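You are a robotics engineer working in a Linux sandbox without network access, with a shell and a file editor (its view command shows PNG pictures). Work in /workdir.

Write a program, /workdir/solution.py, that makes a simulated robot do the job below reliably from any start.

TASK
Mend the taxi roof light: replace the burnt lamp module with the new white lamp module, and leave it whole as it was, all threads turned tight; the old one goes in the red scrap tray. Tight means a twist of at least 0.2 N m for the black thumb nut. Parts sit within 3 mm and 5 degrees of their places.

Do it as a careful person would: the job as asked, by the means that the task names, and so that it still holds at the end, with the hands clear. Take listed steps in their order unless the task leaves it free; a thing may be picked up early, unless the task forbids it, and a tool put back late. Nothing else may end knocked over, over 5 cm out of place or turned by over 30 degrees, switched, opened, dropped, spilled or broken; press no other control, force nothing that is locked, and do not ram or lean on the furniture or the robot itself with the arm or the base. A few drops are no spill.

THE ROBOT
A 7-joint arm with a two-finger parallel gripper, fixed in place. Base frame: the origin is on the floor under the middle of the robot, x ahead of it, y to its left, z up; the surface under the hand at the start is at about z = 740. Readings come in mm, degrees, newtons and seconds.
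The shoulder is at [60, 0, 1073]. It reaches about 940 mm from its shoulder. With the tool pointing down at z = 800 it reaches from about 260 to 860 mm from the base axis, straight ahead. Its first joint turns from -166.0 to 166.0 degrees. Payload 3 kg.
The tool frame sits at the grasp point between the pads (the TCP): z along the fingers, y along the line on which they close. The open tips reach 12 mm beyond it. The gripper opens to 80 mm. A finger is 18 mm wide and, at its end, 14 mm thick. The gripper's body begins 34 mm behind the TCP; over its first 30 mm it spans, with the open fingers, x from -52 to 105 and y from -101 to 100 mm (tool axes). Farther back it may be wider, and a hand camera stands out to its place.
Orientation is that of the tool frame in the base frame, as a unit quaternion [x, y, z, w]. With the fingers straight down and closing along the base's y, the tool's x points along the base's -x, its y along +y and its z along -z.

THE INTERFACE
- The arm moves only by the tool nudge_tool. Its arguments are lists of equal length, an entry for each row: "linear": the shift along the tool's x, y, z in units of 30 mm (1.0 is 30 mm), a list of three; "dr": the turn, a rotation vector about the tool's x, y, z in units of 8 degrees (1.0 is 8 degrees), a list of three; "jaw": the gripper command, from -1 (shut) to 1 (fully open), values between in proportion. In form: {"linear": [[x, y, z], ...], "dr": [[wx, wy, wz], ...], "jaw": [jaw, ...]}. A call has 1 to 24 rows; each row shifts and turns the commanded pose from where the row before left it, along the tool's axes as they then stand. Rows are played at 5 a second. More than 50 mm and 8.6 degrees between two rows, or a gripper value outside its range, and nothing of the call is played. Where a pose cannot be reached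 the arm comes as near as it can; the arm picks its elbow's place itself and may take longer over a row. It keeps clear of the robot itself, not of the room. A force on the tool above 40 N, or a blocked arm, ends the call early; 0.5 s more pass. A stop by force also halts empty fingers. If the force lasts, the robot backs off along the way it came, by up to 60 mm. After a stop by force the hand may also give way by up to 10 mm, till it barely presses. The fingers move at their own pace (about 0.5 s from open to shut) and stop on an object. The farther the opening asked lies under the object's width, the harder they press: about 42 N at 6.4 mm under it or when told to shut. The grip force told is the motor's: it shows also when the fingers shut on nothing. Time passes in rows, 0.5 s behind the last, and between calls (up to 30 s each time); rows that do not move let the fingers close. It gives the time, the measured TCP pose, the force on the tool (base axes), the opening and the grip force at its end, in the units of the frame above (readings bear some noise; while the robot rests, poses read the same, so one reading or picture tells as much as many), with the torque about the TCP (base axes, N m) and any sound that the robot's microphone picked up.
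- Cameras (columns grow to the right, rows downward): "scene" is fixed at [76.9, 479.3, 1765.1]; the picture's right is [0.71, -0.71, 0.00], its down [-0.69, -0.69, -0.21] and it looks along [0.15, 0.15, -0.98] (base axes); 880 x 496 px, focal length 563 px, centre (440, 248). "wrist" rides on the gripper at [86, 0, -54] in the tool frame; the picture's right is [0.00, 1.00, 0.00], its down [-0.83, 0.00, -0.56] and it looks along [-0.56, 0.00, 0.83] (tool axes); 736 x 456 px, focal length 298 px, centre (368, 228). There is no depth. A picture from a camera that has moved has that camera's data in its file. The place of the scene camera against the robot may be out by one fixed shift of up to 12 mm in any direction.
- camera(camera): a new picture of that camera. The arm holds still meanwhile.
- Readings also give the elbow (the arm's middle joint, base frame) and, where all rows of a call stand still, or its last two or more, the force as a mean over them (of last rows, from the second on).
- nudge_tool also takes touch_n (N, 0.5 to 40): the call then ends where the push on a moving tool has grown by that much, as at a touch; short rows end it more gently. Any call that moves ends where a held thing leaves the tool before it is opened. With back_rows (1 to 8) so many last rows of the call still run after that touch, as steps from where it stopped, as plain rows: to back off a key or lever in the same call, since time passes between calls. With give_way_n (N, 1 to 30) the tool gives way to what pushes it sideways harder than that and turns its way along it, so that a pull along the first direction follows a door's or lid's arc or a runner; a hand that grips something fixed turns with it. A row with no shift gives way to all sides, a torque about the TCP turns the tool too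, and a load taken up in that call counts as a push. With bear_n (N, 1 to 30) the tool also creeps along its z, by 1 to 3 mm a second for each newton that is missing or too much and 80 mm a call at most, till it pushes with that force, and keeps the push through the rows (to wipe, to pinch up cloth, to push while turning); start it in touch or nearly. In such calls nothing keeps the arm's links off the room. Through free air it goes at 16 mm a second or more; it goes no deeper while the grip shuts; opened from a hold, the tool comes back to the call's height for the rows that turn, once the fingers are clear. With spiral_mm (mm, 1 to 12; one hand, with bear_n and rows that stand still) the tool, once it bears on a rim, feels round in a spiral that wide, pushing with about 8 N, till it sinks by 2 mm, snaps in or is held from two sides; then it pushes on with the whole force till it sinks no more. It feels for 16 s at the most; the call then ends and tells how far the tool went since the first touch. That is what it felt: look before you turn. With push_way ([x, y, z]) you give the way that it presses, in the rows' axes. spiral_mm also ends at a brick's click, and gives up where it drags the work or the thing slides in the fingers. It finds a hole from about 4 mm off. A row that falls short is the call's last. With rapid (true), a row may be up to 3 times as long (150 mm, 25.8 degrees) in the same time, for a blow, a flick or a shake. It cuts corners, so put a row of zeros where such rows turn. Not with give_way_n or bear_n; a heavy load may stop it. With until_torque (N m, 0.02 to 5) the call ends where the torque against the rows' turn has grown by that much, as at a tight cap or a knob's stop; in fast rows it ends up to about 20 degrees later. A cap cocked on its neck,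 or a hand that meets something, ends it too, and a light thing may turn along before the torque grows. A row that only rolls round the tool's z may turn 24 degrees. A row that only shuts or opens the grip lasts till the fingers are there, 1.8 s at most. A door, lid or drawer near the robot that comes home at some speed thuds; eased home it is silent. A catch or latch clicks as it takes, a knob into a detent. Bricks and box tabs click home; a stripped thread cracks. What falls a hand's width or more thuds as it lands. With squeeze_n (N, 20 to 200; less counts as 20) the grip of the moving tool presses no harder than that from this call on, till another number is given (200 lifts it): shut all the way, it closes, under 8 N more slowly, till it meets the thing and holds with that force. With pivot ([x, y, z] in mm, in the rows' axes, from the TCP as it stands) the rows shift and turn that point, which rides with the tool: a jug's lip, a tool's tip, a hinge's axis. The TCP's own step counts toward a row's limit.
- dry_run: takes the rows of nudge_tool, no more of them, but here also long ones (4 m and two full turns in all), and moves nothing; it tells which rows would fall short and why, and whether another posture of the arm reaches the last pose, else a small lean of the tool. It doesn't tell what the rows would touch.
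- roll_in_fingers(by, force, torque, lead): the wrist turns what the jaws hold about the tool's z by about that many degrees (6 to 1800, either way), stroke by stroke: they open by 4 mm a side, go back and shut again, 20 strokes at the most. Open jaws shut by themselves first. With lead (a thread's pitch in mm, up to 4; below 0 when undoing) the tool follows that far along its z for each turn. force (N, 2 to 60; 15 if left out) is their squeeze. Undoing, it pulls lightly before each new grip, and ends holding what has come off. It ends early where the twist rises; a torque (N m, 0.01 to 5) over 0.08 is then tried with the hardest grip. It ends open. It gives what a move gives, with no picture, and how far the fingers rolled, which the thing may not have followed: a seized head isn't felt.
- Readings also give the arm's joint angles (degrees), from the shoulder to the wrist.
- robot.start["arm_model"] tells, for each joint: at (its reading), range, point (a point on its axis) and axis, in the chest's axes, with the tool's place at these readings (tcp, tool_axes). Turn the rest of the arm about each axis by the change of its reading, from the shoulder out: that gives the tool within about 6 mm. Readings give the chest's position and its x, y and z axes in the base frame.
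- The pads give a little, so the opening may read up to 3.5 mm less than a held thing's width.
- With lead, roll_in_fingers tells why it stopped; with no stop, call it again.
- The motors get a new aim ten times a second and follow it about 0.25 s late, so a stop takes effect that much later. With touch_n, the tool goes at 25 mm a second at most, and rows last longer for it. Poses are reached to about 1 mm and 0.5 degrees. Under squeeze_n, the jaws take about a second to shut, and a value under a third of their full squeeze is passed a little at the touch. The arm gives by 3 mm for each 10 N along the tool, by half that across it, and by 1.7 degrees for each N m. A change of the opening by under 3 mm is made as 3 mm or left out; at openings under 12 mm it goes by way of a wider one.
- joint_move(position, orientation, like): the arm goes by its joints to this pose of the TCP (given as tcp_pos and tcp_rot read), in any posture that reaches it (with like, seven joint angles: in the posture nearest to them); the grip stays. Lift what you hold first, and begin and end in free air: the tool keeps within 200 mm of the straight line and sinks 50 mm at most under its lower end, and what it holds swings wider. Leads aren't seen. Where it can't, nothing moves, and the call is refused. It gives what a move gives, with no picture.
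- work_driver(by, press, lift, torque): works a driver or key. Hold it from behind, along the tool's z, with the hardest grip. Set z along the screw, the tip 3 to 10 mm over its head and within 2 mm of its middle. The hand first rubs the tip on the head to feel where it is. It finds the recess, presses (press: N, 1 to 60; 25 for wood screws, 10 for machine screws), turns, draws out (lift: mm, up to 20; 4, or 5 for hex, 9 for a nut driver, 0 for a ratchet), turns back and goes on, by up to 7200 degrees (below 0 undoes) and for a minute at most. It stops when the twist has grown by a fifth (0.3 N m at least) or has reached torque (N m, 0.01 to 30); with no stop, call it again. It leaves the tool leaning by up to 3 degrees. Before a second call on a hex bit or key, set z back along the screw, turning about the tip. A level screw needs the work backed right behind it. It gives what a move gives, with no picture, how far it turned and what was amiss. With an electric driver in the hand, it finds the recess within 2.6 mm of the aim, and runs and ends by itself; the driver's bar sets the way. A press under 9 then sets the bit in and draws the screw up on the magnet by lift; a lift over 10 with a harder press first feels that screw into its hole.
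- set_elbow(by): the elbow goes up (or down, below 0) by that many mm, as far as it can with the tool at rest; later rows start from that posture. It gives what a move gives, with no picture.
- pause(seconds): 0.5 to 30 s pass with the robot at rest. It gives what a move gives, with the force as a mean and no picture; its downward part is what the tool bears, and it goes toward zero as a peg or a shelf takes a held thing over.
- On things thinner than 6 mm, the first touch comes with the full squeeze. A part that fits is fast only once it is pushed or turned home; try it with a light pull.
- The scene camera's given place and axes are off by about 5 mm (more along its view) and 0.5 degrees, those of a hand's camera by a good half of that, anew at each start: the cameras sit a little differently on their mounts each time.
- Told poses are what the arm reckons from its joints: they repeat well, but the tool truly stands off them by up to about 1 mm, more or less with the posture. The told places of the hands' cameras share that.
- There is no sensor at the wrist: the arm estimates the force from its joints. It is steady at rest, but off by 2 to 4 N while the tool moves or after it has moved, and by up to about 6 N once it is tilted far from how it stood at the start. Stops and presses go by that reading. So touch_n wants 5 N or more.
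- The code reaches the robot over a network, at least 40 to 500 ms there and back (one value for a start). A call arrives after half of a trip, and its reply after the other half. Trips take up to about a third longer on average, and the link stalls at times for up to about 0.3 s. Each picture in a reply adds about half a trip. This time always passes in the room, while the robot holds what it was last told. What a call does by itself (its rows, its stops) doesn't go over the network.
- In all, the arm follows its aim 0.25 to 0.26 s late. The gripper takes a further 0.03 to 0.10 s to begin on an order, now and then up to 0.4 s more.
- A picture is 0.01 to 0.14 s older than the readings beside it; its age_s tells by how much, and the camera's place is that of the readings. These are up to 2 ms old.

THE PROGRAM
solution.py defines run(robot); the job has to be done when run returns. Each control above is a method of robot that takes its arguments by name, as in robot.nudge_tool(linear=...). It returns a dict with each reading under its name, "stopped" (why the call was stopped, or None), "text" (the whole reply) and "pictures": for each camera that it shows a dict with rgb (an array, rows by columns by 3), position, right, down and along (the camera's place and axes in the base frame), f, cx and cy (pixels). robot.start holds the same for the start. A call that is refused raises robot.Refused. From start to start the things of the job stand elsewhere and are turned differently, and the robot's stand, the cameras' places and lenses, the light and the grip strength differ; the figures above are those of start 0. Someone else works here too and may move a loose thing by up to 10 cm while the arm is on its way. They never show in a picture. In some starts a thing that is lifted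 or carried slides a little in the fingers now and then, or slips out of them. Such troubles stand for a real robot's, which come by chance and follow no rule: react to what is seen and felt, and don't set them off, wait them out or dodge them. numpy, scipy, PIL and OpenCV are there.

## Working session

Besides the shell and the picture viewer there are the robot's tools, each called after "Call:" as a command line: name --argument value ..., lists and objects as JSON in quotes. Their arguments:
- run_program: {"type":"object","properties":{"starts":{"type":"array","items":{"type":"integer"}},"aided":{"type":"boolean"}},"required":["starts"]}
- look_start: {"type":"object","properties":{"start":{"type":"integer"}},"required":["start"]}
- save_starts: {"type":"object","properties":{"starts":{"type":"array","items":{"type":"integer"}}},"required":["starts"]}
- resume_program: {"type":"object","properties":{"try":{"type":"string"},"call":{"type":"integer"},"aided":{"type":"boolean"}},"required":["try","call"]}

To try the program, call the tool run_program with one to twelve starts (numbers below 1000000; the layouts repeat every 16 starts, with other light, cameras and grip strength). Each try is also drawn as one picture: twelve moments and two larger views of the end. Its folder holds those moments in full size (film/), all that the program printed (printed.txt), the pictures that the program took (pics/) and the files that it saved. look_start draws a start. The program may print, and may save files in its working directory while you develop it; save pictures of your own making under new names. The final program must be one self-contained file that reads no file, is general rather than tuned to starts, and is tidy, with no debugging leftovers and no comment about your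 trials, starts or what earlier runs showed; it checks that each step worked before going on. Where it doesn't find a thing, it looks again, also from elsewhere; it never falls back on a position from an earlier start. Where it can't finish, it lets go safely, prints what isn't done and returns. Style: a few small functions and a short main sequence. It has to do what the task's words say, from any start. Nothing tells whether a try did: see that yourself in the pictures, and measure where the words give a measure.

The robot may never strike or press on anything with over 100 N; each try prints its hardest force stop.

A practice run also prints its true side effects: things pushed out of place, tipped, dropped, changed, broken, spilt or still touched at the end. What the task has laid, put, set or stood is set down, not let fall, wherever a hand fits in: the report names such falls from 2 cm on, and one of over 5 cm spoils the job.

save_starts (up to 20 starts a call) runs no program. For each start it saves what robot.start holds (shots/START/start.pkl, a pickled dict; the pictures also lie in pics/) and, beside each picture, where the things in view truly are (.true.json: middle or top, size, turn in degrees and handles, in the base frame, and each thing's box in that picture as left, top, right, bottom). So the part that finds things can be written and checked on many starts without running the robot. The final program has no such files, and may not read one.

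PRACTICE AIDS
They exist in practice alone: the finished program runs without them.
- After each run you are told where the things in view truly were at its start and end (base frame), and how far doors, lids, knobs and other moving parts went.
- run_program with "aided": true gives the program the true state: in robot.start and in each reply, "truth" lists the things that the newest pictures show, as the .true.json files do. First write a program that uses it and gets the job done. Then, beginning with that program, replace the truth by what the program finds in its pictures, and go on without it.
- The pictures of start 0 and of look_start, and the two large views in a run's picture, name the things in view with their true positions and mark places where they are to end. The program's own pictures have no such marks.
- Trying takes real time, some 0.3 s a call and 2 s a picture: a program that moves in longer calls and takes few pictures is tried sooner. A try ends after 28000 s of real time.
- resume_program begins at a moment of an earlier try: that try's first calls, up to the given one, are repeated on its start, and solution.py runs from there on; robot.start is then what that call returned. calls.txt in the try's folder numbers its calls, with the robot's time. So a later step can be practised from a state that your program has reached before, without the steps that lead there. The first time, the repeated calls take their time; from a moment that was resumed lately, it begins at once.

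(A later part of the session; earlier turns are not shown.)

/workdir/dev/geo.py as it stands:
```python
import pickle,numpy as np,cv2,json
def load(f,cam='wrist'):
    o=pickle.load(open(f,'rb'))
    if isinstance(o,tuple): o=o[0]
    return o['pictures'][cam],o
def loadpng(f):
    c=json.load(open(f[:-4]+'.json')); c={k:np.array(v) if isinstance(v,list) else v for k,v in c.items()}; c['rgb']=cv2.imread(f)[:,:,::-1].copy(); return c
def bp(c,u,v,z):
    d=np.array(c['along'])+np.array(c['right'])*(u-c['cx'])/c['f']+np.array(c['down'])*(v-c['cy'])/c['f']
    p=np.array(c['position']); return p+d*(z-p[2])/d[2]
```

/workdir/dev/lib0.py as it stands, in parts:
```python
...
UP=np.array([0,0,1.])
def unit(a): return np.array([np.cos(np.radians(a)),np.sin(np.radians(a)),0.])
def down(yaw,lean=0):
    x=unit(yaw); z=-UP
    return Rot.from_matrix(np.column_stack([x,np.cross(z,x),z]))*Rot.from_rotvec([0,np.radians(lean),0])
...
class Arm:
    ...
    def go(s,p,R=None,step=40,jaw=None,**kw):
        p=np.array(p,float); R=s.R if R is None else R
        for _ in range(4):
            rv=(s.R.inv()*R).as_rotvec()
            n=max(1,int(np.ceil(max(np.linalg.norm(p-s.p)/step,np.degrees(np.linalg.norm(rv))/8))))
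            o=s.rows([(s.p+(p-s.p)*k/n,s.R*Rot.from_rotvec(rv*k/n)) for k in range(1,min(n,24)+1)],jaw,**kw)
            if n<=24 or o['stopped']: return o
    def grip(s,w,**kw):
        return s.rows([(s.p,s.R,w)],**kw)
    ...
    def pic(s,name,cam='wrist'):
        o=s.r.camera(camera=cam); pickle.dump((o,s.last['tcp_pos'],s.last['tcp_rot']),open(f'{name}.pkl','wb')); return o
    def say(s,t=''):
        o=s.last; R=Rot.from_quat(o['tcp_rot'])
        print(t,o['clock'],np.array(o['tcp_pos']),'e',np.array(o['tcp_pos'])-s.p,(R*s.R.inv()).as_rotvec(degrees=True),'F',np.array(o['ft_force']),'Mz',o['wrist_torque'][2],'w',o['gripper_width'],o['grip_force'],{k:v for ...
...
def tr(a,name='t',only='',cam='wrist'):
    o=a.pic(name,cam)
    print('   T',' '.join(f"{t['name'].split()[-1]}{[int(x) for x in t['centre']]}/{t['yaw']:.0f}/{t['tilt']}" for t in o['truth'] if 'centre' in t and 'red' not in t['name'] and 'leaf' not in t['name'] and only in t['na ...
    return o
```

```bash
cd /workdir; cat > dev/e5.py <<'E'
def strokes(a,n,yaw,z0,k,count,sgn,amp=21):
    while k<count:
        rows=[]
        p=n+UP*(z0+min(6,0.1*k))
        rows+=[(p,a.R)]
        for j in range(3):
            rows+=[(p,down(yaw)),(p,down(yaw-amp*sgn)),(p,down(yaw-amp*sgn),23),(p,down(yaw)),(p,down(yaw+amp*sgn)),(p,down(yaw+amp*sgn),33)]
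            k+=1
        a.rows(rows)
        if k%9==3: a.say(k); tr(a,only='nut')
def run(robot):
    a=Arm(robot)
    c=np.array([234.4,590,0]); y=4.6; u=unit(y); v=unit(y+90)
    for n,yaw,park in ((c-138*u,y+180,[20,680,0]),(c+138*u,y+180,[380,450,0])):
        a.go(n+UP*860,down(yaw),jaw=-0.1)
        a.go(n+UP*795,down(yaw))
        for z in (790,786,783,781,780,779,778,777,776,775,774):
            a.go(n+UP*z,down(yaw)); 
            if z<782: a.say()
            if a.last['ft_force'][2]>6: break
        z0=max(780,a.last['tcp_pos'][2]+2)
        a.go(n+UP*z0,down(yaw))
        for sg in (1,-1):
          for d in (18,21,24,27,30):
            a.go(a.p,down(yaw+d*sg)); a.say(f'roll {d*sg}')
            if np.linalg.norm(a.last['ft_force'])>6: break
        a.go(n+UP*z0,down(yaw))
        k=0
        for cnt in (57,63,69,75,81):
            strokes(a,n,yaw,z0,k,cnt,1); k=cnt
            a.go(a.p,down(yaw-15)); a.grip(0); a.go(a.p,down(yaw)); a.say('grip'); f0=a.last['ft_force'][2]
            a.go(a.p+UP*5,step=2); a.say('lift'); tr(a,only='nut')
            if a.last['ft_force'][2]>f0-4: break
            a.go(a.p-UP*5,step=2); a.grip(33)
        else: return
        a.go(a.p+UP*15,step=3); a.say(); a.pic(f'lift{n[0]:.0f}'); a.go(a.p+UP*60); tr(a,f'held{n[0]:.0f}')
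        a.go(park+UP*860); a.go(park+UP*775); a.go(park+UP*760,step=3); a.say('down')
        a.grip(40); a.go(park+UP*860); tr(a,f'parked{n[0]:.0f}')
    a.go(c+UP*880,down(yaw),jaw=1); a.pic('hood0')
    a.go(c+UP*805); a.grip(0); a.say('hood')
    a.go(c+UP*835,step=5); a.say(); a.go(c+UP*900); tr(a,'hood1')
    o=robot.pause(seconds=1); print(o['mean force'])
    p=c+v*150+u*130
    a.go(p+UP*900); a.go(p+UP*805); a.go(p+UP*790,step=3); a.say('down'); a.grip(80); a.go(p+UP*900)
    a.go(c+UP*900); o=tr(a,'in0'); print([t for t in o['truth'] if 'module' in t['name']])
    a.go(c+UP*820,down(yaw)); tr(a,'in1')
    a.go(c+UP*820,down(yaw+90)); a.pic('in2')
    a.go(c+UP*785-v*20,down(yaw+90,-10)); a.pic('in3')
    a.go(c+UP*860,down(yaw+90))
E
cat dev/lib0.py dev/e5.py > solution.py
```

```text
(no output)
```

Call:
run_program --starts '[6]' --aided true

```text
start 6: the program ran to its end; ended at 433 s after 170 calls; force stops 2, the hardest at 52 N; side effects: none; picture: runs/006_start6/film.png
truly, at the start (base frame, mm): roof light base middle [234.0, 590.0, 756.0], turned 5.0 degrees; yellow taxi hood middle [234.0, 590.0, 789.0], turned 5.0 degrees; white lamp module middle [147.0, 758.0, 747.0], turned -75.0 degrees; black thumb nut middle [97.0, 579.0, 767.0], turned 5.0 degrees; black thumb nut middle [372.0, 601.0, 767.0], turned 5.0 degrees; red scrap tray top [527.0, 387.0, 744.0], turned -15.0 degrees
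truly, at the end (base frame, mm): roof light base middle [235.0, 590.0, 756.0], turned 4.0 degrees; yellow taxi hood middle [330.0, 724.0, 775.0], turned -17.0 degrees; white lamp module middle [171.0, 585.0, 762.0], turned 4.0 degrees; white lamp module middle [147.0, 758.0, 747.0], turned -75.0 degrees; white lamp module middle [298.0, 595.0, 762.0], turned 4.0 degrees; black thumb nut middle [21.0, 680.0, 748.0], turned 132.0 degrees; black thumb nut middle [380.0, 450.0, 748.0], turned 163.0 degrees; burnt lamp module middle [235.0, 590.0, 762.0], turned 4.0 degrees; red scrap tray top [527.0, 387.0, 744.0], turned -15.0 degrees; red scrap tray middle [527.0, 387.0, 757.0], turned -15.0 degrees; roof light leaflet middle [621.0, 728.0, 873.0], turned -45.0 degrees
w 26.8 38.9 
lift 390.2 [372.1 600.4 791.1] e [ 0.1 -0.7  0.1] [ 0.1 -0.2 -0.1] F [-0.8  0.3 -2.9] Mz -0.09 w 26.8 39.3 
   T nut[21, 680, 748]/132/0 nut[372, 601, 779]/163/0
 392.3 [371.6 599.7 806.5] e [-0.4 -1.4  0.5] [ 0.1 -0.2 -0.1] F [-0.4  1.7 -2. ] Mz 0.07 w 26.8 38.9 
   T base[235, 590, 756]/4/0 hood[235, 590, 789]/4/0 module[147, 758, 747]/-75/0 nut[21, 680, 748]/132/0 nut[372, 601, 854]/163/0
down 399.1 [380.  449.4 761.1] e [ 0.  -0.6  1.1] [-0.1  0.1 -0. ] F [-1.2  0.3  1.2] Mz 0.12 w 26.8 39.2 
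   T base[235, 590, 756]/4/0 hood[235, 590, 789]/4/0 module[147, 758, 747]/-75/0 nut[21, 680, 748]/132/0 nut[380, 450, 748]/163/0
hood 408.8 [234.8 589.6 806. ] e [ 0.4 -0.4  1. ] [-0.1  0.1 -0. ] F [-0.1 -1.4  2.1] Mz -0.14 w 45.8 39.2 {'mean force': [0.26, -0.46, -0.04]}
 410.7 [234.5 589.6 834.9] e [ 0.1 -0.4 -0.1] [-0.1  0.1 -0.1] F [-1.1  0.5 -3.3] Mz -0.06 w 45.8 39.2 
   T base[235, 590, 756]/4/0 hood[235, 590, 884]/5/0 module[147, 758, 747]/-75/0 nut[21, 680, 748]/132/0 nut[380, 450, 748]/163/0
[-1.21, -1.28, -2.24]
down 420.2 [352.2 752.7 837.4] e [0. 0. 0.] [0. 0. 0.] F [-1.5 -1.8  3. ] Mz -0.6 w 45.9 38.9 {'stopped': 'stopped in row 9: the force on the tool passed its limit at 40 N (the readings are from after the stop); the commanded pose is now the measured one', 'stops so far': '2, the hardest at 52 N', 'stopped in row 9': 'the force on the tool passed its limit at 40 N (the readings are from after the stop); the commanded pose is now the measured one'}
   T base[235, 590, 756]/4/0 hood[330, 724, 775]/-17/0 module[171, 585, 762]/4/0 module[147, 758, 747]/-75/0 module[298, 595, 762]/4/0 nut[21, 680, 748]/132/0 nut[380, 450, 748]/163/0 module[235, 590, 762]/4/0
[{'name': 'white lamp module', 'centre': [171.0, 585.0, 762.0], 'size': [46.0, 18.0, 15.0], 'yaw': 4.0, 'tilt': 0, 'foot_top_z': [754.0, 769.0]}, {'name': 'white lamp module', 'centre': [147.0, 758.0, 747.0], 'size': [46.0, 18.0, 15.0], 'yaw': -75.0, 'tilt': 0, 'foot_top_z': [740.0, 755.0]}, {'name': 'white lamp module', 'centre': [298.0, 595.0, 762.0], 'size': [46.0, 18.0, 15.0], 'yaw': 4.0, 'tilt': 0, 'foot_top_z': [754.0, 769.0]}, {'name': 'burnt lamp module', 'centre': [235.0, 590.0, 762.0], 'size': [46.0, 18.0, 15.0], 'yaw': 4.0, 'tilt': 0, 'foot_top_z': [754.0, 769.0]}]
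   T base[235, 590, 756]/4/0 hood[330, 724, 775]/-17/0 module[171, 585, 762]/4/0 module[147, 758, 747]/-75/0 module[298, 595, 762]/4/0 nut[21, 680, 748]/132/0 nut[380, 450, 748]/163/0 module[235, 590, 762]/4/0
```

```bash
cd /workdir/runs/006_start6; sed 's/{.mean force.*//' printed.txt | cut -c1-150 | head -n 90
```

```text
 7.5 [ 97.3 578.6 780.9] e [ 0.5 -0.3 -0.1] [-0.   0.2 -0. ] F [ 0.  -0.3  0.6] Mz 0.11 w 36.1 0.1 
 8.5 [ 97.5 578.9 780.1] e [ 0.7 -0.   0.1] [ 0.1  0.2 -0. ] F [-0.6  0.2  0.3] Mz 0.03 w 36.1 0.1 
 9.4 [ 97.3 578.6 779.3] e [ 0.5 -0.3  0.3] [ 0.1  0.2 -0. ] F [-0.7 -0.1  1.2] Mz 0.03 w 36.1 0.1 
 10.4 [ 97.4 578.6 779.2] e [ 0.6 -0.3  1.2] [ 0.1  0.1 -0. ] F [-0.6 -0.1  3. ] Mz 0.06 w 36.1 0.0 
 11.4 [ 97.6 578.7 778.9] e [ 0.8 -0.2  1.9] [ 0.2 -0.2 -0. ] F [-0.5 -1.1  5.4] Mz 0.03 w 36.1 0.0 
 12.3 [ 97.7 578.8 778.8] e [ 0.9 -0.1  2.8] [ 0.4 -0.2 -0. ] F [-0.7 -2.   7.4] Mz 0.02 w 36.1 0.0 
roll 18 14.7 [ 97.3 579.  781.2] e [0.5 0.1 0.4] [ 0.1  0.  -0.2] F [-0.4 -0.2 -0.4] Mz 0.15 w 36.1 0.0 
roll 21 15.7 [ 97.5 579.  780.3] e [ 0.7  0.1 -0.5] [ 0.1  0.  -0.1] F [ 0.3 -0.1  0.1] Mz 0.12 w 36.1 0.0 
roll 24 16.6 [ 97.1 579.  781. ] e [0.3 0.1 0.2] [0.1 0.  0. ] F [ 0.  -0.8  0. ] Mz -0.06 w 36.1 0.0 
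roll 27 17.6 [ 97.1 579.  781. ] e [0.3 0.1 0.2] [ 0.1  0.  -0.3] F [-0.3  0.3  0.1] Mz -0.12 w 36.1 0.1 
roll 30 18.6 [ 97.2 578.9 781. ] e [ 0.4 -0.   0.2] [ 0.1  0.  -0. ] F [-0.8  0.1 -0.1] Mz -0.15 w 36.1 0.1 
roll -18 20.7 [ 97.4 578.9 780.9] e [ 0.6 -0.   0.1] [ 0.2  0.1 -0. ] F [-0.8  0.4  0.3] Mz 0.02 w 36.1 0.0 
roll -21 21.7 [ 97.7 578.8 781.2] e [ 0.9 -0.1  0.4] [-0.1  0.1 -0.2] F [0.2 0.1 0.6] Mz 0.04 w 36.1 0.0 
roll -24 22.7 [ 97.6 578.7 781. ] e [ 0.8 -0.2  0.2] [-0.1  0.1 -0.1] F [0.1 0.3 0.3] Mz 0.06 w 36.1 0.0 
roll -27 23.6 [ 97.3 578.4 780.9] e [ 0.5 -0.5  0.1] [-0.1  0.2 -0.1] F [-0.3  1.2  0.9] Mz -0.01 w 36.1 0.1 
roll -30 24.6 [ 97.5 578.3 780.8] e [ 0.7 -0.6  0. ] [-0.1  0.1  0.1] F [-1.3 -0.5 -0.2] Mz -0.01 w 36.1 0.0 
3 33.1 [ 97.3 578.7 780.8] e [ 0.5 -0.2  0. ] [0.2 0.1 0.1] F [-2.1 -1.3  1.1] Mz -0.06 w 33.0 0.1 
   T nut[97, 579, 768]/120/0 nut[372, 601, 767]/5/0
12 54.3 [ 97.3 578.9 781.8] e [ 0.5 -0.   0.1] [ 0.  -0.1 -0.1] F [-3.1 -0.9  1.1] Mz -0.1 w 33.4 0.0 
   T nut[97, 579, 769]/85/0 nut[372, 601, 767]/5/0
21 75.3 [ 97.4 578.7 782.9] e [ 0.6 -0.2  0.3] [-0.1 -0.1 -0.2] F [ 0.  -1.5  0.5] Mz 0.01 w 32.7 0.0 
   T nut[97, 579, 770]/54/0 nut[372, 601, 767]/5/0
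30 96.4 [ 97.5 579.  783.2] e [ 0.7  0.1 -0.3] [ 0.1  0.2 -0.3] F [-1.3  0.8 -0.8] Mz -0.13 w 32.9 0.0 
   T nut[97, 579, 770]/11/0 nut[372, 601, 767]/5/0
39 118.0 [ 97.2 579.1 784.5] e [0.4 0.2 0.1] [0.1 0.  0.1] F [-1.7 -0.6  1.4] Mz 0.0 w 33.3 0.0 
   T nut[97, 579, 771]/-14/0 nut[372, 601, 767]/5/0
48 139.2 [ 97.7 578.7 785.5] e [ 0.9 -0.2  0.2] [ 0.3  0.1 -0.2] F [-2.1  1.1  0. ] Mz 0.07 w 33.3 0.0 
   T nut[97, 579, 772]/-54/0 nut[372, 601, 767]/5/0
57 160.5 [ 97.4 579.1 785.9] e [ 0.6  0.2 -0.3] [-0.2  0.1 -0.2] F [-0.6  1.  -0.3] Mz 0.01 w 33.4 0.1 
   T nut[97, 579, 773]/-90/0 nut[372, 601, 767]/5/0
grip 165.0 [ 97.6 578.8 785.8] e [ 0.8 -0.1 -0.4] [-0.1 -0.1 -0.1] F [-0.1  0.5  0. ] Mz 0.0 w 26.6 38.9 
lift 166.4 [ 97.7 578.6 788.5] e [ 0.9 -0.3 -2.7] [ 0.   0.  -0.4] F [-0.1  0.5 -8.3] Mz -0.13 w 26.6 38.7 
   T nut[97, 579, 776]/-75/1 nut[372, 601, 768]/5/1
grip 186.5 [ 97.2 578.8 786.7] e [ 0.4 -0.1 -0.1] [-0.   0.1  0.1] F [-1.6 -0.6  0. ] Mz -0.03 w 27.0 38.6 
lift 187.8 [ 97.3 578.7 792.3] e [ 0.5 -0.2  0.5] [-0.   0.1 -0.1] F [-0.7  0.2 -1.7] Mz -0.1 w 27.0 39.3 
   T nut[97, 579, 779]/132/0 nut[372, 601, 767]/5/0
 190.1 [ 97.2 578.3 806.7] e [ 0.4 -0.6 -0.1] [-0.   0.1 -0.1] F [-1.3 -0.7  0.9] Mz -0.01 w 27.0 38.7 
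   T base[234, 590, 756]/5/0 hood[234, 590, 789]/5/0 module[147, 758, 747]/-75/0 nut[97, 579, 854]/132/0 nut[372, 601, 767]/5/0
down 196.7 [ 21.2 679.5 761.8] e [ 1.2 -0.5  1.8] [-0.   0.1 -0.1] F [0.5 0.2 2.1] Mz 0.04 w 27.0 38.3 
   T base[234, 590, 756]/5/0 hood[234, 590, 789]/5/0 module[147, 758, 747]/-75/0 nut[21, 680, 748]/132/0 nut[372, 601, 767]/5/0
 207.4 [371.8 600.7 781.5] e [-0.2 -0.4  0.5] [-0.   0.1 -0.1] F [-0.6  0.3  0.6] Mz -0.13 w 36.0 0.0 
 208.3 [371.6 600.6 780.6] e [-0.4 -0.5  0.6] [-0.   0.1 -0.1] F [0.2 0.4 1.1] Mz -0.06 w 36.0 0.0 
 209.3 [371.7 600.6 779.9] e [-0.3 -0.5  0.9] [-0.   0.1 -0.1] F [0.4 0.9 1.3] Mz -0.13 w 36.0 0.1 
 210.3 [371.9 599.8 778.5] e [-0.1 -1.3  0.5] [-0.   0.1 -0.1] F [0.1 1.4 0.5] Mz -0.11 w 36.0 0.0 
 211.2 [371.8 599.8 777.5] e [-0.2 -1.3  0.5] [-0.   0.1 -0.1] F [0.6 1.4 0.3] Mz -0.13 w 36.0 0.0 
 212.2 [372.  599.7 776.4] e [ 0.  -1.4  0.4] [-0.   0.1 -0.1] F [0.9 1.  1. ] Mz -0.04 w 36.0 0.0 
 213.2 [371.9 599.8 775.6] e [-0.1 -1.3  0.6] [-0.   0.1 -0.1] F [0.3 0.1 0.9] Mz 0.01 w 36.0 0.0 
 214.1 [371.7 599.9 774.6] e [-0.3 -1.2  0.6] [-0.   0.2 -0. ] F [-0.2  1.   2.3] Mz 0.0 w 36.0 0.1 
roll 18 216.4 [371.7 600.6 779.7] e [-0.3 -0.5 -0.3] [-0.   0.1  0.2] F [-0.5 -0.3 -1.3] Mz -0.01 w 36.0 0.0 
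roll 21 217.4 [372.1 600.4 779.8] e [ 0.1 -0.7 -0.2] [ 0.   0.  -0.2] F [-0.1  0.1 -0.5] Mz -0.01 w 36.0 0.0 
roll 24 218.4 [371.8 600.6 779.8] e [-0.2 -0.5 -0.2] [-0.1 -0.  -0.1] F [ 0.2  0.  -0.9] Mz -0.03 w 36.0 0.1 
roll 27 219.3 [371.6 599.9 779.8] e [-0.4 -1.2 -0.2] [ 0.   0.  -0.1] F [-0.7  1.  -0.4] Mz 0.09 w 36.0 0.1 
roll 30 220.3 [372.  600.  780.3] e [ 0.  -1.1  0.3] [-0.1 -0.  -0. ] F [-0.3 -0.1 -0.1] Mz 0.03 w 36.0 0.0 
roll -18 222.5 [371.7 600.5 780.8] e [-0.3 -0.6  0.8] [ 0.3  0.2 -0.2] F [-1.7  0.8  0.2] Mz 0.04 w 36.0 0.0 
roll -21 223.4 [371.6 600.5 780.6] e [-0.4 -0.6  0.6] [ 0.3  0.2 -0. ] F [-1.3  0.3 -0.3] Mz -0.05 w 36.0 0.1 
roll -24 224.4 [371.6 600.5 780.7] e [-0.4 -0.6  0.7] [ 0.2  0.1 -0.2] F [-1.6 -0.9 -1. ] Mz -0.05 w 36.0 0.0 
roll -27 225.4 [372.2 600.2 780.8] e [ 0.2 -0.9  0.8] [-0.1  0.   0. ] F [-0.3 -0.3 -0.6] Mz -0.12 w 36.0 0.1 
roll -30 226.3 [372.6 600.3 779.4] e [ 0.6 -0.8 -0.6] [-0.1  0.  -0.1] F [-1.3  0.8  0.9] Mz -0.01 w 36.0 0.1 
3 234.9 [372.  600.6 780.7] e [ 0.  -0.5  0.7] [ 0.1  0.  -0.1] F [-0.2 -0.1  0.1] Mz -0.12 w 33.1 0.1 
   T nut[21, 680, 748]/132/0 nut[372, 601, 768]/116/0
12 256.3 [371.8 600.6 781.4] e [-0.2 -0.5  0.5] [-0.1  0.1 -0.1] F [-1.8 -0.8 -0.9] Mz 0.07 w 33.1 0.2 
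   T nut[21, 680, 748]/132/0 nut[372, 601, 769]/91/0
21 277.2 [371.7 600.6 782.3] e [-0.3 -0.5  0.5] [-0.1  0.1 -0.1] F [-1.1  0.6 -2.5] Mz -0.03 w 33.3 0.0 
   T nut[21, 680, 748]/132/0 nut[372, 601, 770]/53/0
30 298.1 [372.  600.4 783.1] e [ 0.  -0.7  0.4] [-0.1  0.2 -0.1] F [-1.3  1.1 -0.6] Mz -0.21 w 32.9 0.0 
   T nut[21, 680, 748]/132/0 nut[372, 601, 770]/12/0
39 319.4 [372.1 600.2 783.9] e [ 0.1 -0.9  0.3] [ 0.1  0.1 -0.2] F [-2.5  1.3 -1.5] Mz -0.1 w 33.3 0.1 
   T nut[21, 680, 748]/132/0 nut[372, 601, 771]/-17/0
48 340.6 [371.9 600.2 784.9] e [-0.1 -0.9  0.4] [-0.1 -0.1  0.1] F [-1.2 -0.9 -1. ] Mz -0.01 w 33.1 0.0 
   T nut[21, 680, 748]/132/0 nut[372, 601, 772]/-53/0
57 361.7 [372.5 600.1 785.8] e [ 0.5 -1.   0.4] [-0.1  0.1  0.1] F [-2.4 -0.5 -0.2] Mz -0.13 w 33.3 0.1 
   T nut[21, 680, 748]/132/0 nut[372, 600, 773]/-91/0
grip 366.2 [371.8 600.5 785.7] e [-0.2 -0.6  0.3] [-0.   0.2 -0.1] F [-2.1 -0.4 -0.4] Mz -0.14 w 26.6 39.0 
lift 367.6 [371.5 599.9 787.9] e [-0.5 -1.2 -2.5] [-0.   0.2 -0.2] F [-2.1  1.4 -8.3] Mz -0.2 w 26.6 39.5 
   T nut[21, 680, 748]/132/0 nut[372, 601, 776]/-76/0
grip 388.8 [372.1 600.5 786.3] e [ 0.1 -0.6  0.3] [ 0.1 -0.2  0.1] F [-0.9  0.3 -0.8] Mz -0.08 w 26.8 38.9 
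lift 390.2 [372.1 600.4 791.1] e [ 0.1 -0.7  0.1] [ 0.1 -0.2 -0.1] F [-0.8  0.3 -2.9] Mz -0.09 w 26.8 39.3 
   T nut[21, 680, 748]/132/0 nut[372, 601, 779]/163/0
 392.3 [371.6 599.7 806.5] e [-0.4 -1.4  0.5] [ 0.1 -0.2 -0.1] F [-0.4  1.7 -2. ] Mz 0.07 w 26.8 38.9 
   T base[235, 590, 756]/4/0 hood[235, 590, 789]/4/0 module[147, 758, 747]/-75/0 nut[21, 680, 748]/132/0 nut[372, 601, 854]/163/0
down 399.1 [380.  449.4 761.1] e [ 0.  -0.6  1.1] [-0.1  0.1 -0. ] F [-1.2  0.3  1.2] Mz 0.12 w 26.8 39.2 
   T base[235, 590, 756]/4/0 hood[235, 590, 789]/4/0 module[147, 758, 747]/-75/0 nut[21, 680, 748]/132/0 nut[380, 450, 748]/163/0
hood 408.8 [234.8 589.6 806. ] e [ 0.4 -0.4  1. ] [-0.1  0.1 -0. ] F [-0.1 -1.4  2.1] Mz -0.14 w 45.8 39.2 
 410.7 [234.5 589.6 834.9] e [ 0.1 -0.4 -0.1] [-0.1  0.1 -0.1] F [-1.1  0.5 -3.3] Mz -0.06 w 45.8 39.2 
   T base[235, 590, 756]/4/0 hood[235, 590, 884]/5/0 module[147, 758, 747]/-75/0 nut[21, 680, 748]/132/0 nut[380, 450, 748]/163/0
[-1.21, -1.28, -2.24]
down 420.2 [352.2 752.7 837.4] e [0. 0. 0.] [0. 0. 0.] F [-1.5 -1.8  3. ] Mz -0.6 w 45.9 38.9 {'stopped': 'stopped in row 9: the force on the tool pas
   T base[235, 590, 756]/4/0 hood[330, 724, 775]/-17/0 module[171, 585, 762]/4/0 module[147, 758, 747]/-75/0 module[298, 595, 762]/4/0 nut[21, 680, 74
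[{'name': 'white lamp module', 'centre': [171.0, 585.0, 762.0], 'size': [46.0, 18.0, 15.0], 'yaw': 4.0, 'tilt': 0, 'foot_top_z': [754.0, 769.0]}, {'na
   T base[235, 590, 756]/4/0 hood[330, 724, 775]/-17/0 module[171, 585, 762]/4/0 module[147, 758, 747]/-75/0 module[298, 595, 762]/4/0 nut[21, 680, 74
```

```bash
cd /workdir/runs/006_start6; cat > /workdir/dev/mp.py <<'E'
import sys; sys.path.insert(0,'/workdir/dev')
from geo import *
ims=[]
for f in sys.argv[1:]:
    c,o=load(f+'.pkl'); i=c['rgb'][:,:,::-1].copy(); cv2.putText(i,f,(4,14),0,0.45,(0,255,0),1); ims.append(i)
if len(ims)%2: ims.append(ims[0]*0)
cv2.imwrite('/workdir/dev/m.png',np.vstack([np.hstack(ims[k:k+2]) for k in range(0,len(ims),2)]))
E
python3 /workdir/dev/mp.py in0 in1 in2 in3 lift97 hood1
```

```text
(no output)
```

View /workdir/dev/m.png

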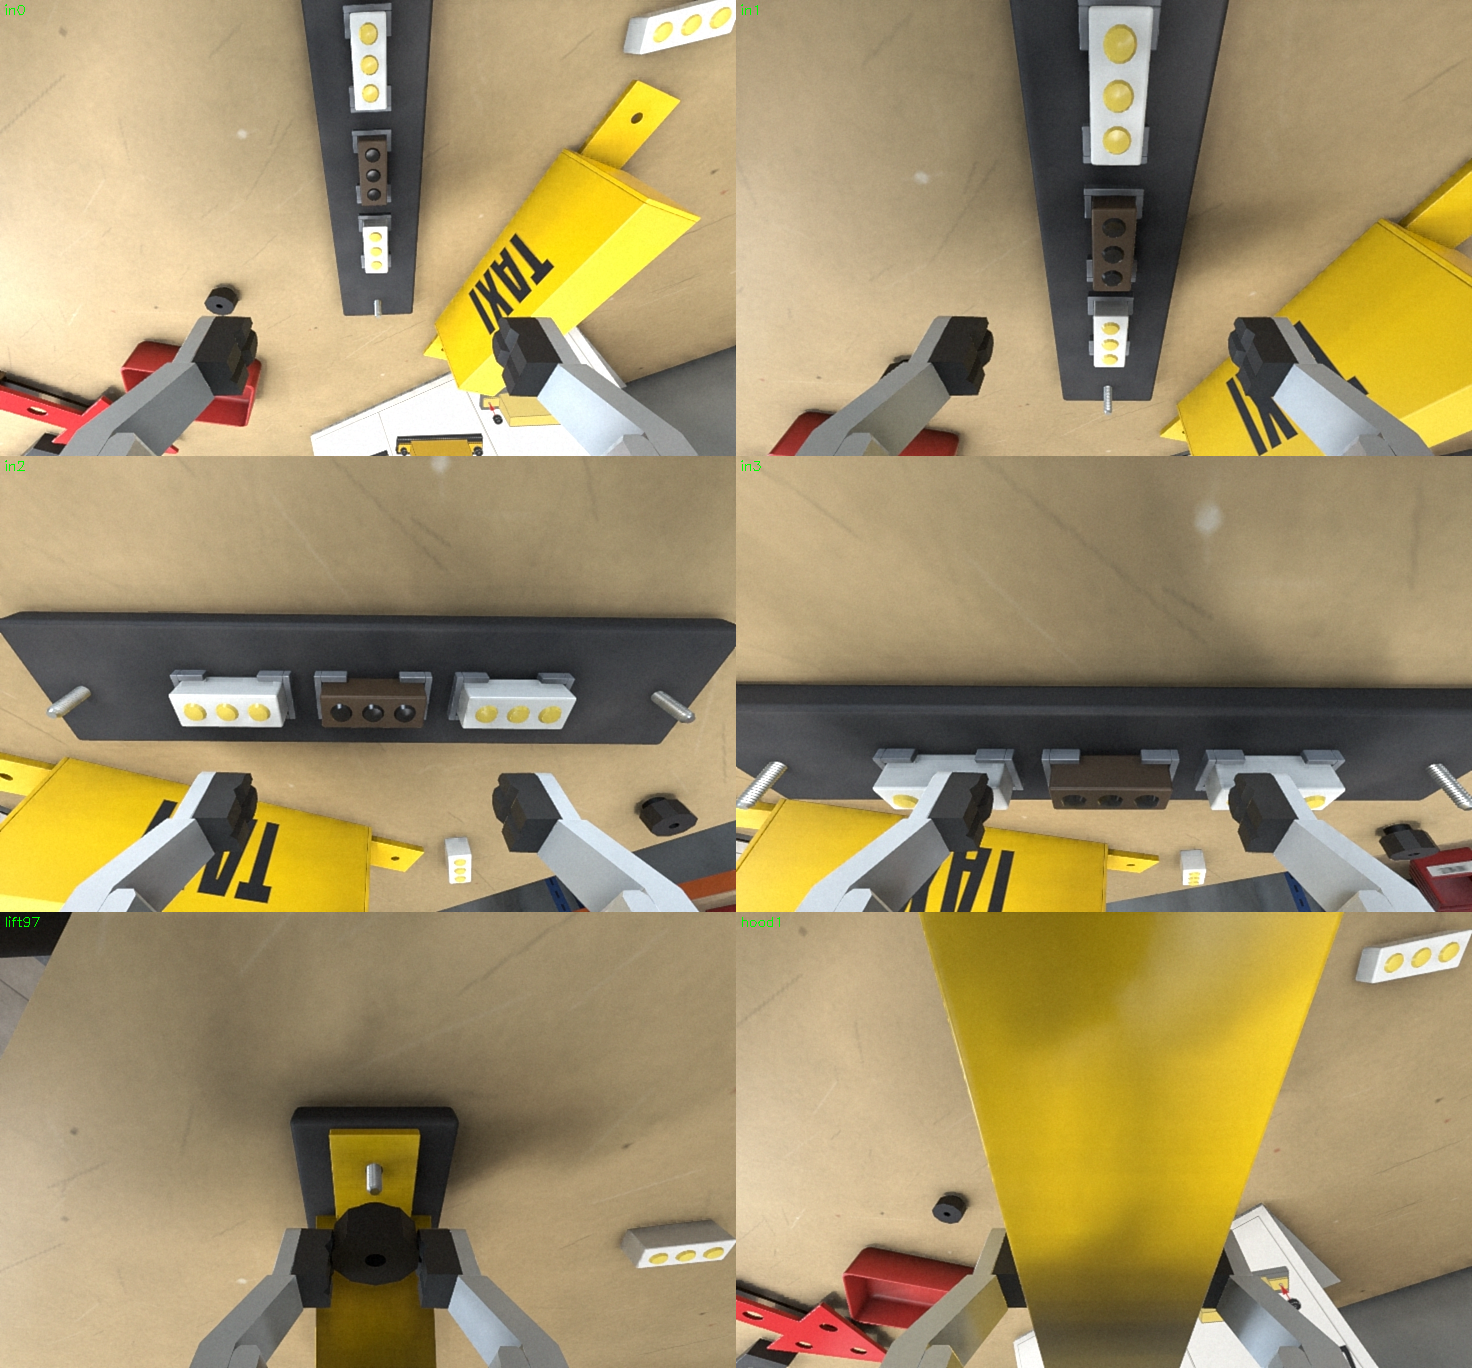

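```bash
cd /workdir; cat > dev/e6.py <<'E'
def run(robot):
    a=Arm(robot)
    c=np.array([234.6,590,0]); y=4.4; u=unit(y); v=unit(y+90); yaw=y+180
    a.go(c+UP*850,down(yaw),jaw=-0.1)
    a.go(c+UP*790+u*70,down(yaw,15)); a.pic('top0')
    a.go(c+UP*790,down(yaw))
    a.go(c+UP*773,step=5); a.say(); a.grip(0); a.say('grip')
    for z in (774,775,776,777,778,780,782,785):
        a.go(c+UP*z); a.say()
    tr(a,'out')
    a.go(c+UP*800); a.pic('out2')
    a.go(c+UP*795+u*70,down(yaw,15)); a.pic('top1')
    for du,dv in ((0,0),(0,1),(0,2),(1,0),(2,0),(-2,0),(0,-2)):
        q=c+u*du+v*dv
        a.go(q+UP*785,down(yaw))
        a.go(q+UP*776,step=2); a.say(f'{du},{dv}')
        if a.last['ft_force'][2]<5:
            a.go(q+UP*771,step=2); a.say('   deep')
        a.go(q+UP*785,step=3)
    tr(a)
    a.go(c+UP*785)
    a.go(c+UP*772,step=2); a.say(); a.grip(34); a.go(c+UP*860); tr(a)
    h=np.array([330,724,0])-138*unit(-17)
    a.go(h+UP*860,down(163)); a.go(h+UP*790,down(163,20),jaw=1); a.pic('hole')
    a.go(h+UP*860,down(163))
E
cat dev/lib0.py dev/e6.py > solution.py; tail -n 2 runs/006_start6/calls.txt
```

```text
169 431.6 s camera
170 432.9 s nudge_tool
```

Call:
resume_program --try "006_start6" --call 170 --aided true

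```text
start 6: the program ran to its end; ended at 507 s after 55 calls; force stops 2, the hardest at 52 N; side effects: none; picture: runs/007_start6/film.png
truly, at the start (base frame, mm): roof light base middle [234.0, 590.0, 756.0], turned 5.0 degrees; yellow taxi hood middle [234.0, 590.0, 789.0], turned 5.0 degrees; white lamp module middle [147.0, 758.0, 747.0], turned -75.0 degrees; black thumb nut middle [97.0, 579.0, 767.0], turned 5.0 degrees; black thumb nut middle [372.0, 601.0, 767.0], turned 5.0 degrees; red scrap tray top [527.0, 387.0, 744.0], turned -15.0 degrees
truly, at the end (base frame, mm): roof light base middle [235.0, 591.0, 756.0], turned 4.0 degrees; yellow taxi hood middle [330.0, 724.0, 775.0], turned -17.0 degrees; white lamp module middle [171.0, 586.0, 762.0], turned 4.0 degrees; white lamp module middle [147.0, 758.0, 747.0], turned -75.0 degrees; white lamp module middle [298.0, 596.0, 762.0], turned 4.0 degrees; black thumb nut middle [380.0, 450.0, 748.0], turned 163.0 degrees; burnt lamp module middle [235.0, 591.0, 763.0], turned 4.0 degrees; red scrap tray top [527.0, 387.0, 744.0], turned -15.0 degrees; roof light leaflet middle [621.0, 728.0, 873.0], turned -45.0 degrees
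, 724, 775]/-17/0 module[171, 586, 762]/4/0 module[147, 758, 747]/-75/0 module[298, 596, 762]/4/0 nut[21, 680, 748]/132/0 nut[380, 450, 748]/163/0 module[234, 591, 774]/4/0
0,0 458.5 [236.2 590.6 777.2] e [1.6 0.6 1.2] [ 0.2  0.  -0. ] F [-0.9 -0.7  3.7] Mz -0.04 w 17.1 39.0 {'stops so far': '2, the hardest at 52 N'}
   deep 459.9 [236.3 591.1 777.1] e [1.7 1.1 6.1] [ 0.2 -0.3 -0. ] F [-3.3 -3.  13. ] Mz -0.09 w 17.1 39.4 {'stops so far': '2, the hardest at 52 N'}
0,1 465.1 [235.2 592.  778.3] e [0.7 1.  2.3] [-0.1 -0.1  0.1] F [-0.4 -2.   3.1] Mz -0.01 w 17.1 39.5 {'stops so far': '2, the hardest at 52 N'}
   deep 466.5 [235.5 592.9 778.2] e [1.  1.9 7.2] [0.1 0.2 0.3] F [-2.2 -5.4 12.7] Mz 0.08 w 17.1 38.6 {'stops so far': '2, the hardest at 52 N'}
0,2 471.0 [235.2 593.3 778.1] e [0.8 1.3 2.1] [-0.2 -0.1  0.1] F [-0.4 -3.3  3.5] Mz -0.04 w 17.1 39.2 {'stops so far': '2, the hardest at 52 N'}
   deep 472.4 [235.3 593.8 777.8] e [0.9 1.8 6.8] [0.1 0.2 0.2] F [-1.4 -5.3 13.6] Mz -0.01 w 17.1 39.1 {'stops so far': '2, the hardest at 52 N'}
1,0 476.8 [236.7 591.  777. ] e [1.1 0.9 1. ] [ 0.1 -0.3  0.1] F [-2.2  1.5  3.2] Mz -0.05 w 17.1 38.9 {'stops so far': '2, the hardest at 52 N'}
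   deep 478.2 [236.6 591.1 776.8] e [1.  1.  5.8] [ 0.1 -0.8 -0. ] F [-4.7 -4.6 14.4] Mz -0.14 w 17.1 38.7 {'stops so far': '2, the hardest at 52 N'}
2,0 482.7 [237.3 591.1 777.1] e [0.7 0.9 1.1] [ 0.1 -0.5  0.2] F [-2.1  1.2  1.8] Mz 0.03 w 17.1 38.9 {'stops so far': '2, the hardest at 52 N'}
   deep 484.1 [237.2 591.3 776.9] e [0.6 1.1 5.9] [ 0.1 -0.8  0.1] F [-4.7 -4.7 13.5] Mz -0.06 w 17.1 39.1 {'stops so far': '2, the hardest at 52 N'}
-2,0 488.5 [233.5 590.8 778.2] e [0.9 1.  2.2] [ 0.1 -0.1  0.2] F [-1.5 -2.8  6. ] Mz 0.24 w 17.1 38.8 {'stops so far': '2, the hardest at 52 N'}
0,-2 492.6 [235.3 588.9 778.1] e [0.5 0.9 2.1] [ 0.1 -0.1  0.2] F [ 0.4 -0.5  5. ] Mz 0.06 w 17.1 38.9 {'stops so far': '2, the hardest at 52 N'}
   T base[235, 591, 756]/4/0 hood[330, 724, 775]/-17/0 module[171, 586, 762]/4/0 module[147, 758, 747]/-75/0 module[298, 596, 762]/4/0 nut[21, 680, 748]/132/0 nut[380, 450, 748]/163/0 module[235, 589, 773]/5/1
 497.5 [235.1 591.  773.8] e [0.5 1.  1.8] [ 0.2 -0.2  0.1] F [-2.4 -1.9  6.2] Mz -0.09 w 17.1 39.0 {'stops so far': '2, the hardest at 52 N'}
   T base[235, 591, 756]/4/0 hood[330, 724, 775]/-17/0 module[171, 586, 762]/4/0 module[147, 758, 747]/-75/0 module[298, 596, 762]/4/0 nut[21, 680, 748]/132/0 nut[380, 450, 748]/163/0 module[235, 591, 763]/4/0
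```

```bash
cd /workdir/runs/007*; sed 's/{.mean force.*//;s/{.stops so far.: .2, the hardest at 52 N.}//' printed.txt | cut -c1-190 | head -n 16; python3 /workdir/dev/mp.py top0 top1 out2 hole
```

```text
 441.2 [235.1 590.9 773. ] e [0.5 0.9 0. ] [ 0.2  0.  -0. ] F [-2.3 -1.9 -0.5] Mz -0.04 w 36.3 0.1 
grip 442.3 [235.  590.2 773.2] e [0.4 0.2 0.2] [ 0.1  0.  -0. ] F [-2.  -3.8  0.1] Mz -0.09 w 17.1 38.9 
 443.3 [235.  590.3 773.2] e [ 0.4  0.3 -0.8] [-0.  0. -0.] F [-1.5 -3.8 -0.4] Mz -0.09 w 17.1 39.1 
 444.2 [235.  590.3 773.2] e [ 0.4  0.3 -1.8] [-0.  0. -0.] F [-1.2 -3.5 -2.8] Mz -0.09 w 17.1 39.4 
 445.2 [235.  590.3 773.2] e [ 0.4  0.3 -2.8] [-0.  0. -0.] F [-0.9 -3.4 -5.4] Mz -0.1 w 17.1 39.3 
 446.9 [235.1 590.2 777.3] e [0.5 0.2 0.3] [ 0.2  0.  -0. ] F [-1.2 -0.3  0. ] Mz -0.11 w 17.1 38.3 {'heard': 'pop', 'stops so far': '2, the hardest at 52 N'}
 448.6 [234.9 591.2 778.3] e [0.3 1.2 0.3] [ 0.1  0.  -0. ] F [-1.1 -0.1  0.9] Mz -0.17 w 17.1 38.8 
 449.6 [234.7 590.9 779.8] e [ 0.1  0.9 -0.2] [ 0.1  0.  -0. ] F [-0.8  0.7  0.5] Mz -0.14 w 17.1 39.1 
 450.6 [234.8 591.  781.9] e [ 0.2  1.  -0.1] [ 0.2  0.  -0. ] F [-0.8  0.9 -1.3] Mz -0.04 w 17.1 39.2 
 451.5 [234.9 591.2 785.5] e [0.3 1.2 0.5] [ 0.2  0.  -0. ] F [ 0.1 -0.6 -2. ] Mz -0.08 w 17.1 39.0 
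   T base[235, 591, 756]/4/0 hood[330, 724, 775]/-17/0 module[171, 586, 762]/4/0 module[147, 758, 747]/-75/0 module[298, 596, 762]/4/0 nut[21, 680, 748]/132/0 nut[380, 450, 748]/163/0 module
0,0 458.5 [236.2 590.6 777.2] e [1.6 0.6 1.2] [ 0.2  0.  -0. ] F [-0.9 -0.7  3.7] Mz -0.04 w 17.1 39.0 
   deep 459.9 [236.3 591.1 777.1] e [1.7 1.1 6.1] [ 0.2 -0.3 -0. ] F [-3.3 -3.  13. ] Mz -0.09 w 17.1 39.4 
0,1 465.1 [235.2 592.  778.3] e [0.7 1.  2.3] [-0.1 -0.1  0.1] F [-0.4 -2.   3.1] Mz -0.01 w 17.1 39.5 
   deep 466.5 [235.5 592.9 778.2] e [1.  1.9 7.2] [0.1 0.2 0.3] F [-2.2 -5.4 12.7] Mz 0.08 w 17.1 38.6 
0,2 471.0 [235.2 593.3 778.1] e [0.8 1.3 2.1] [-0.2 -0.1  0.1] F [-0.4 -3.3  3.5] Mz -0.04 w 17.1 39.2 
```

View /workdir/dev/m.png

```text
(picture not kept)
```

```bash
cd /workdir; ls runs; grep -n "" runs/006_start6/calls.txt | sed -n '118,160p' | awk '{printf "%s %s %s | ", $1,$2,$4}'; echo; tail -n 6 runs/007_start6/calls.txt; cd runs/007_start6; python3 - <<'E'
import sys; sys.path.insert(0,'/workdir/dev')
from geo import *
r=lambda i,f:cv2.resize(i,None,fx=f,fy=f,interpolation=cv2.INTER_CUBIC)
a=load('top1.pkl')[0]['rgb'][5:205,315:435,::-1]; b=load('top0.pkl')[0]['rgb'][5:205,315:435,::-1]
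c=load('../006_start6/lift97.pkl')[0]['rgb'][235:295,350:398,::-1]
d=load('../006_start6/in3.pkl')[0]['rgb'][296:356,0:56,::-1]
cv2.imwrite('/workdir/dev/m.png',np.hstack([r(a,3),r(b,3),r(c,10),r(d,10)]))
E
```

```text
002_start0
003_start0
004_start0
005_start0
006_start6
007_start6
118:118 333.6 nudge_tool | 119:119 340.6 nudge_tool | 120:120 340.9 camera | 121:121 347.9 nudge_tool | 122:122 354.9 nudge_tool | 123:123 361.7 nudge_tool | 124:124 361.9 camera | 125:125 363.8 nudge_tool | 126:126 365.0 nudge_tool | 127:127 366.2 nudge_tool | 128:128 367.6 nudge_tool | 129:129 367.8 camera | 130:130 369.3 nudge_tool | 131:131 370.8 nudge_tool | 132:132 377.7 nudge_tool | 133:133 384.7 nudge_tool | 134:134 386.5 nudge_tool | 135:135 387.6 nudge_tool | 136:136 388.8 nudge_tool | 137:137 390.2 nudge_tool | 138:138 390.4 camera | 139:139 392.3 nudge_tool | 140:140 392.6 camera | 141:141 394.0 nudge_tool | 142:142 394.3 camera | 143:143 396.0 nudge_tool | 144:144 397.4 nudge_tool | 145:145 399.1 nudge_tool | 146:146 400.3 nudge_tool | 147:147 401.6 nudge_tool | 148:148 401.9 camera | 149:149 404.0 nudge_tool | 150:150 404.3 camera | 151:151 406.3 nudge_tool | 152:152 408.8 nudge_tool | 153:153 410.7 nudge_tool | 154:154 411.9 nudge_tool | 155:155 412.1 camera | 156:156 414.1 pause | 157:157 416.1 nudge_tool | 158:158 417.6 nudge_tool | 159:159 420.2 nudge_tool | 160:160 421.4 nudge_tool | 
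220 500.5 s nudge_tool
221 500.8 s camera
222 502.7 s nudge_tool
223 504.8 s nudge_tool
224 505.1 s camera
225 506.6 s nudge_tool
```

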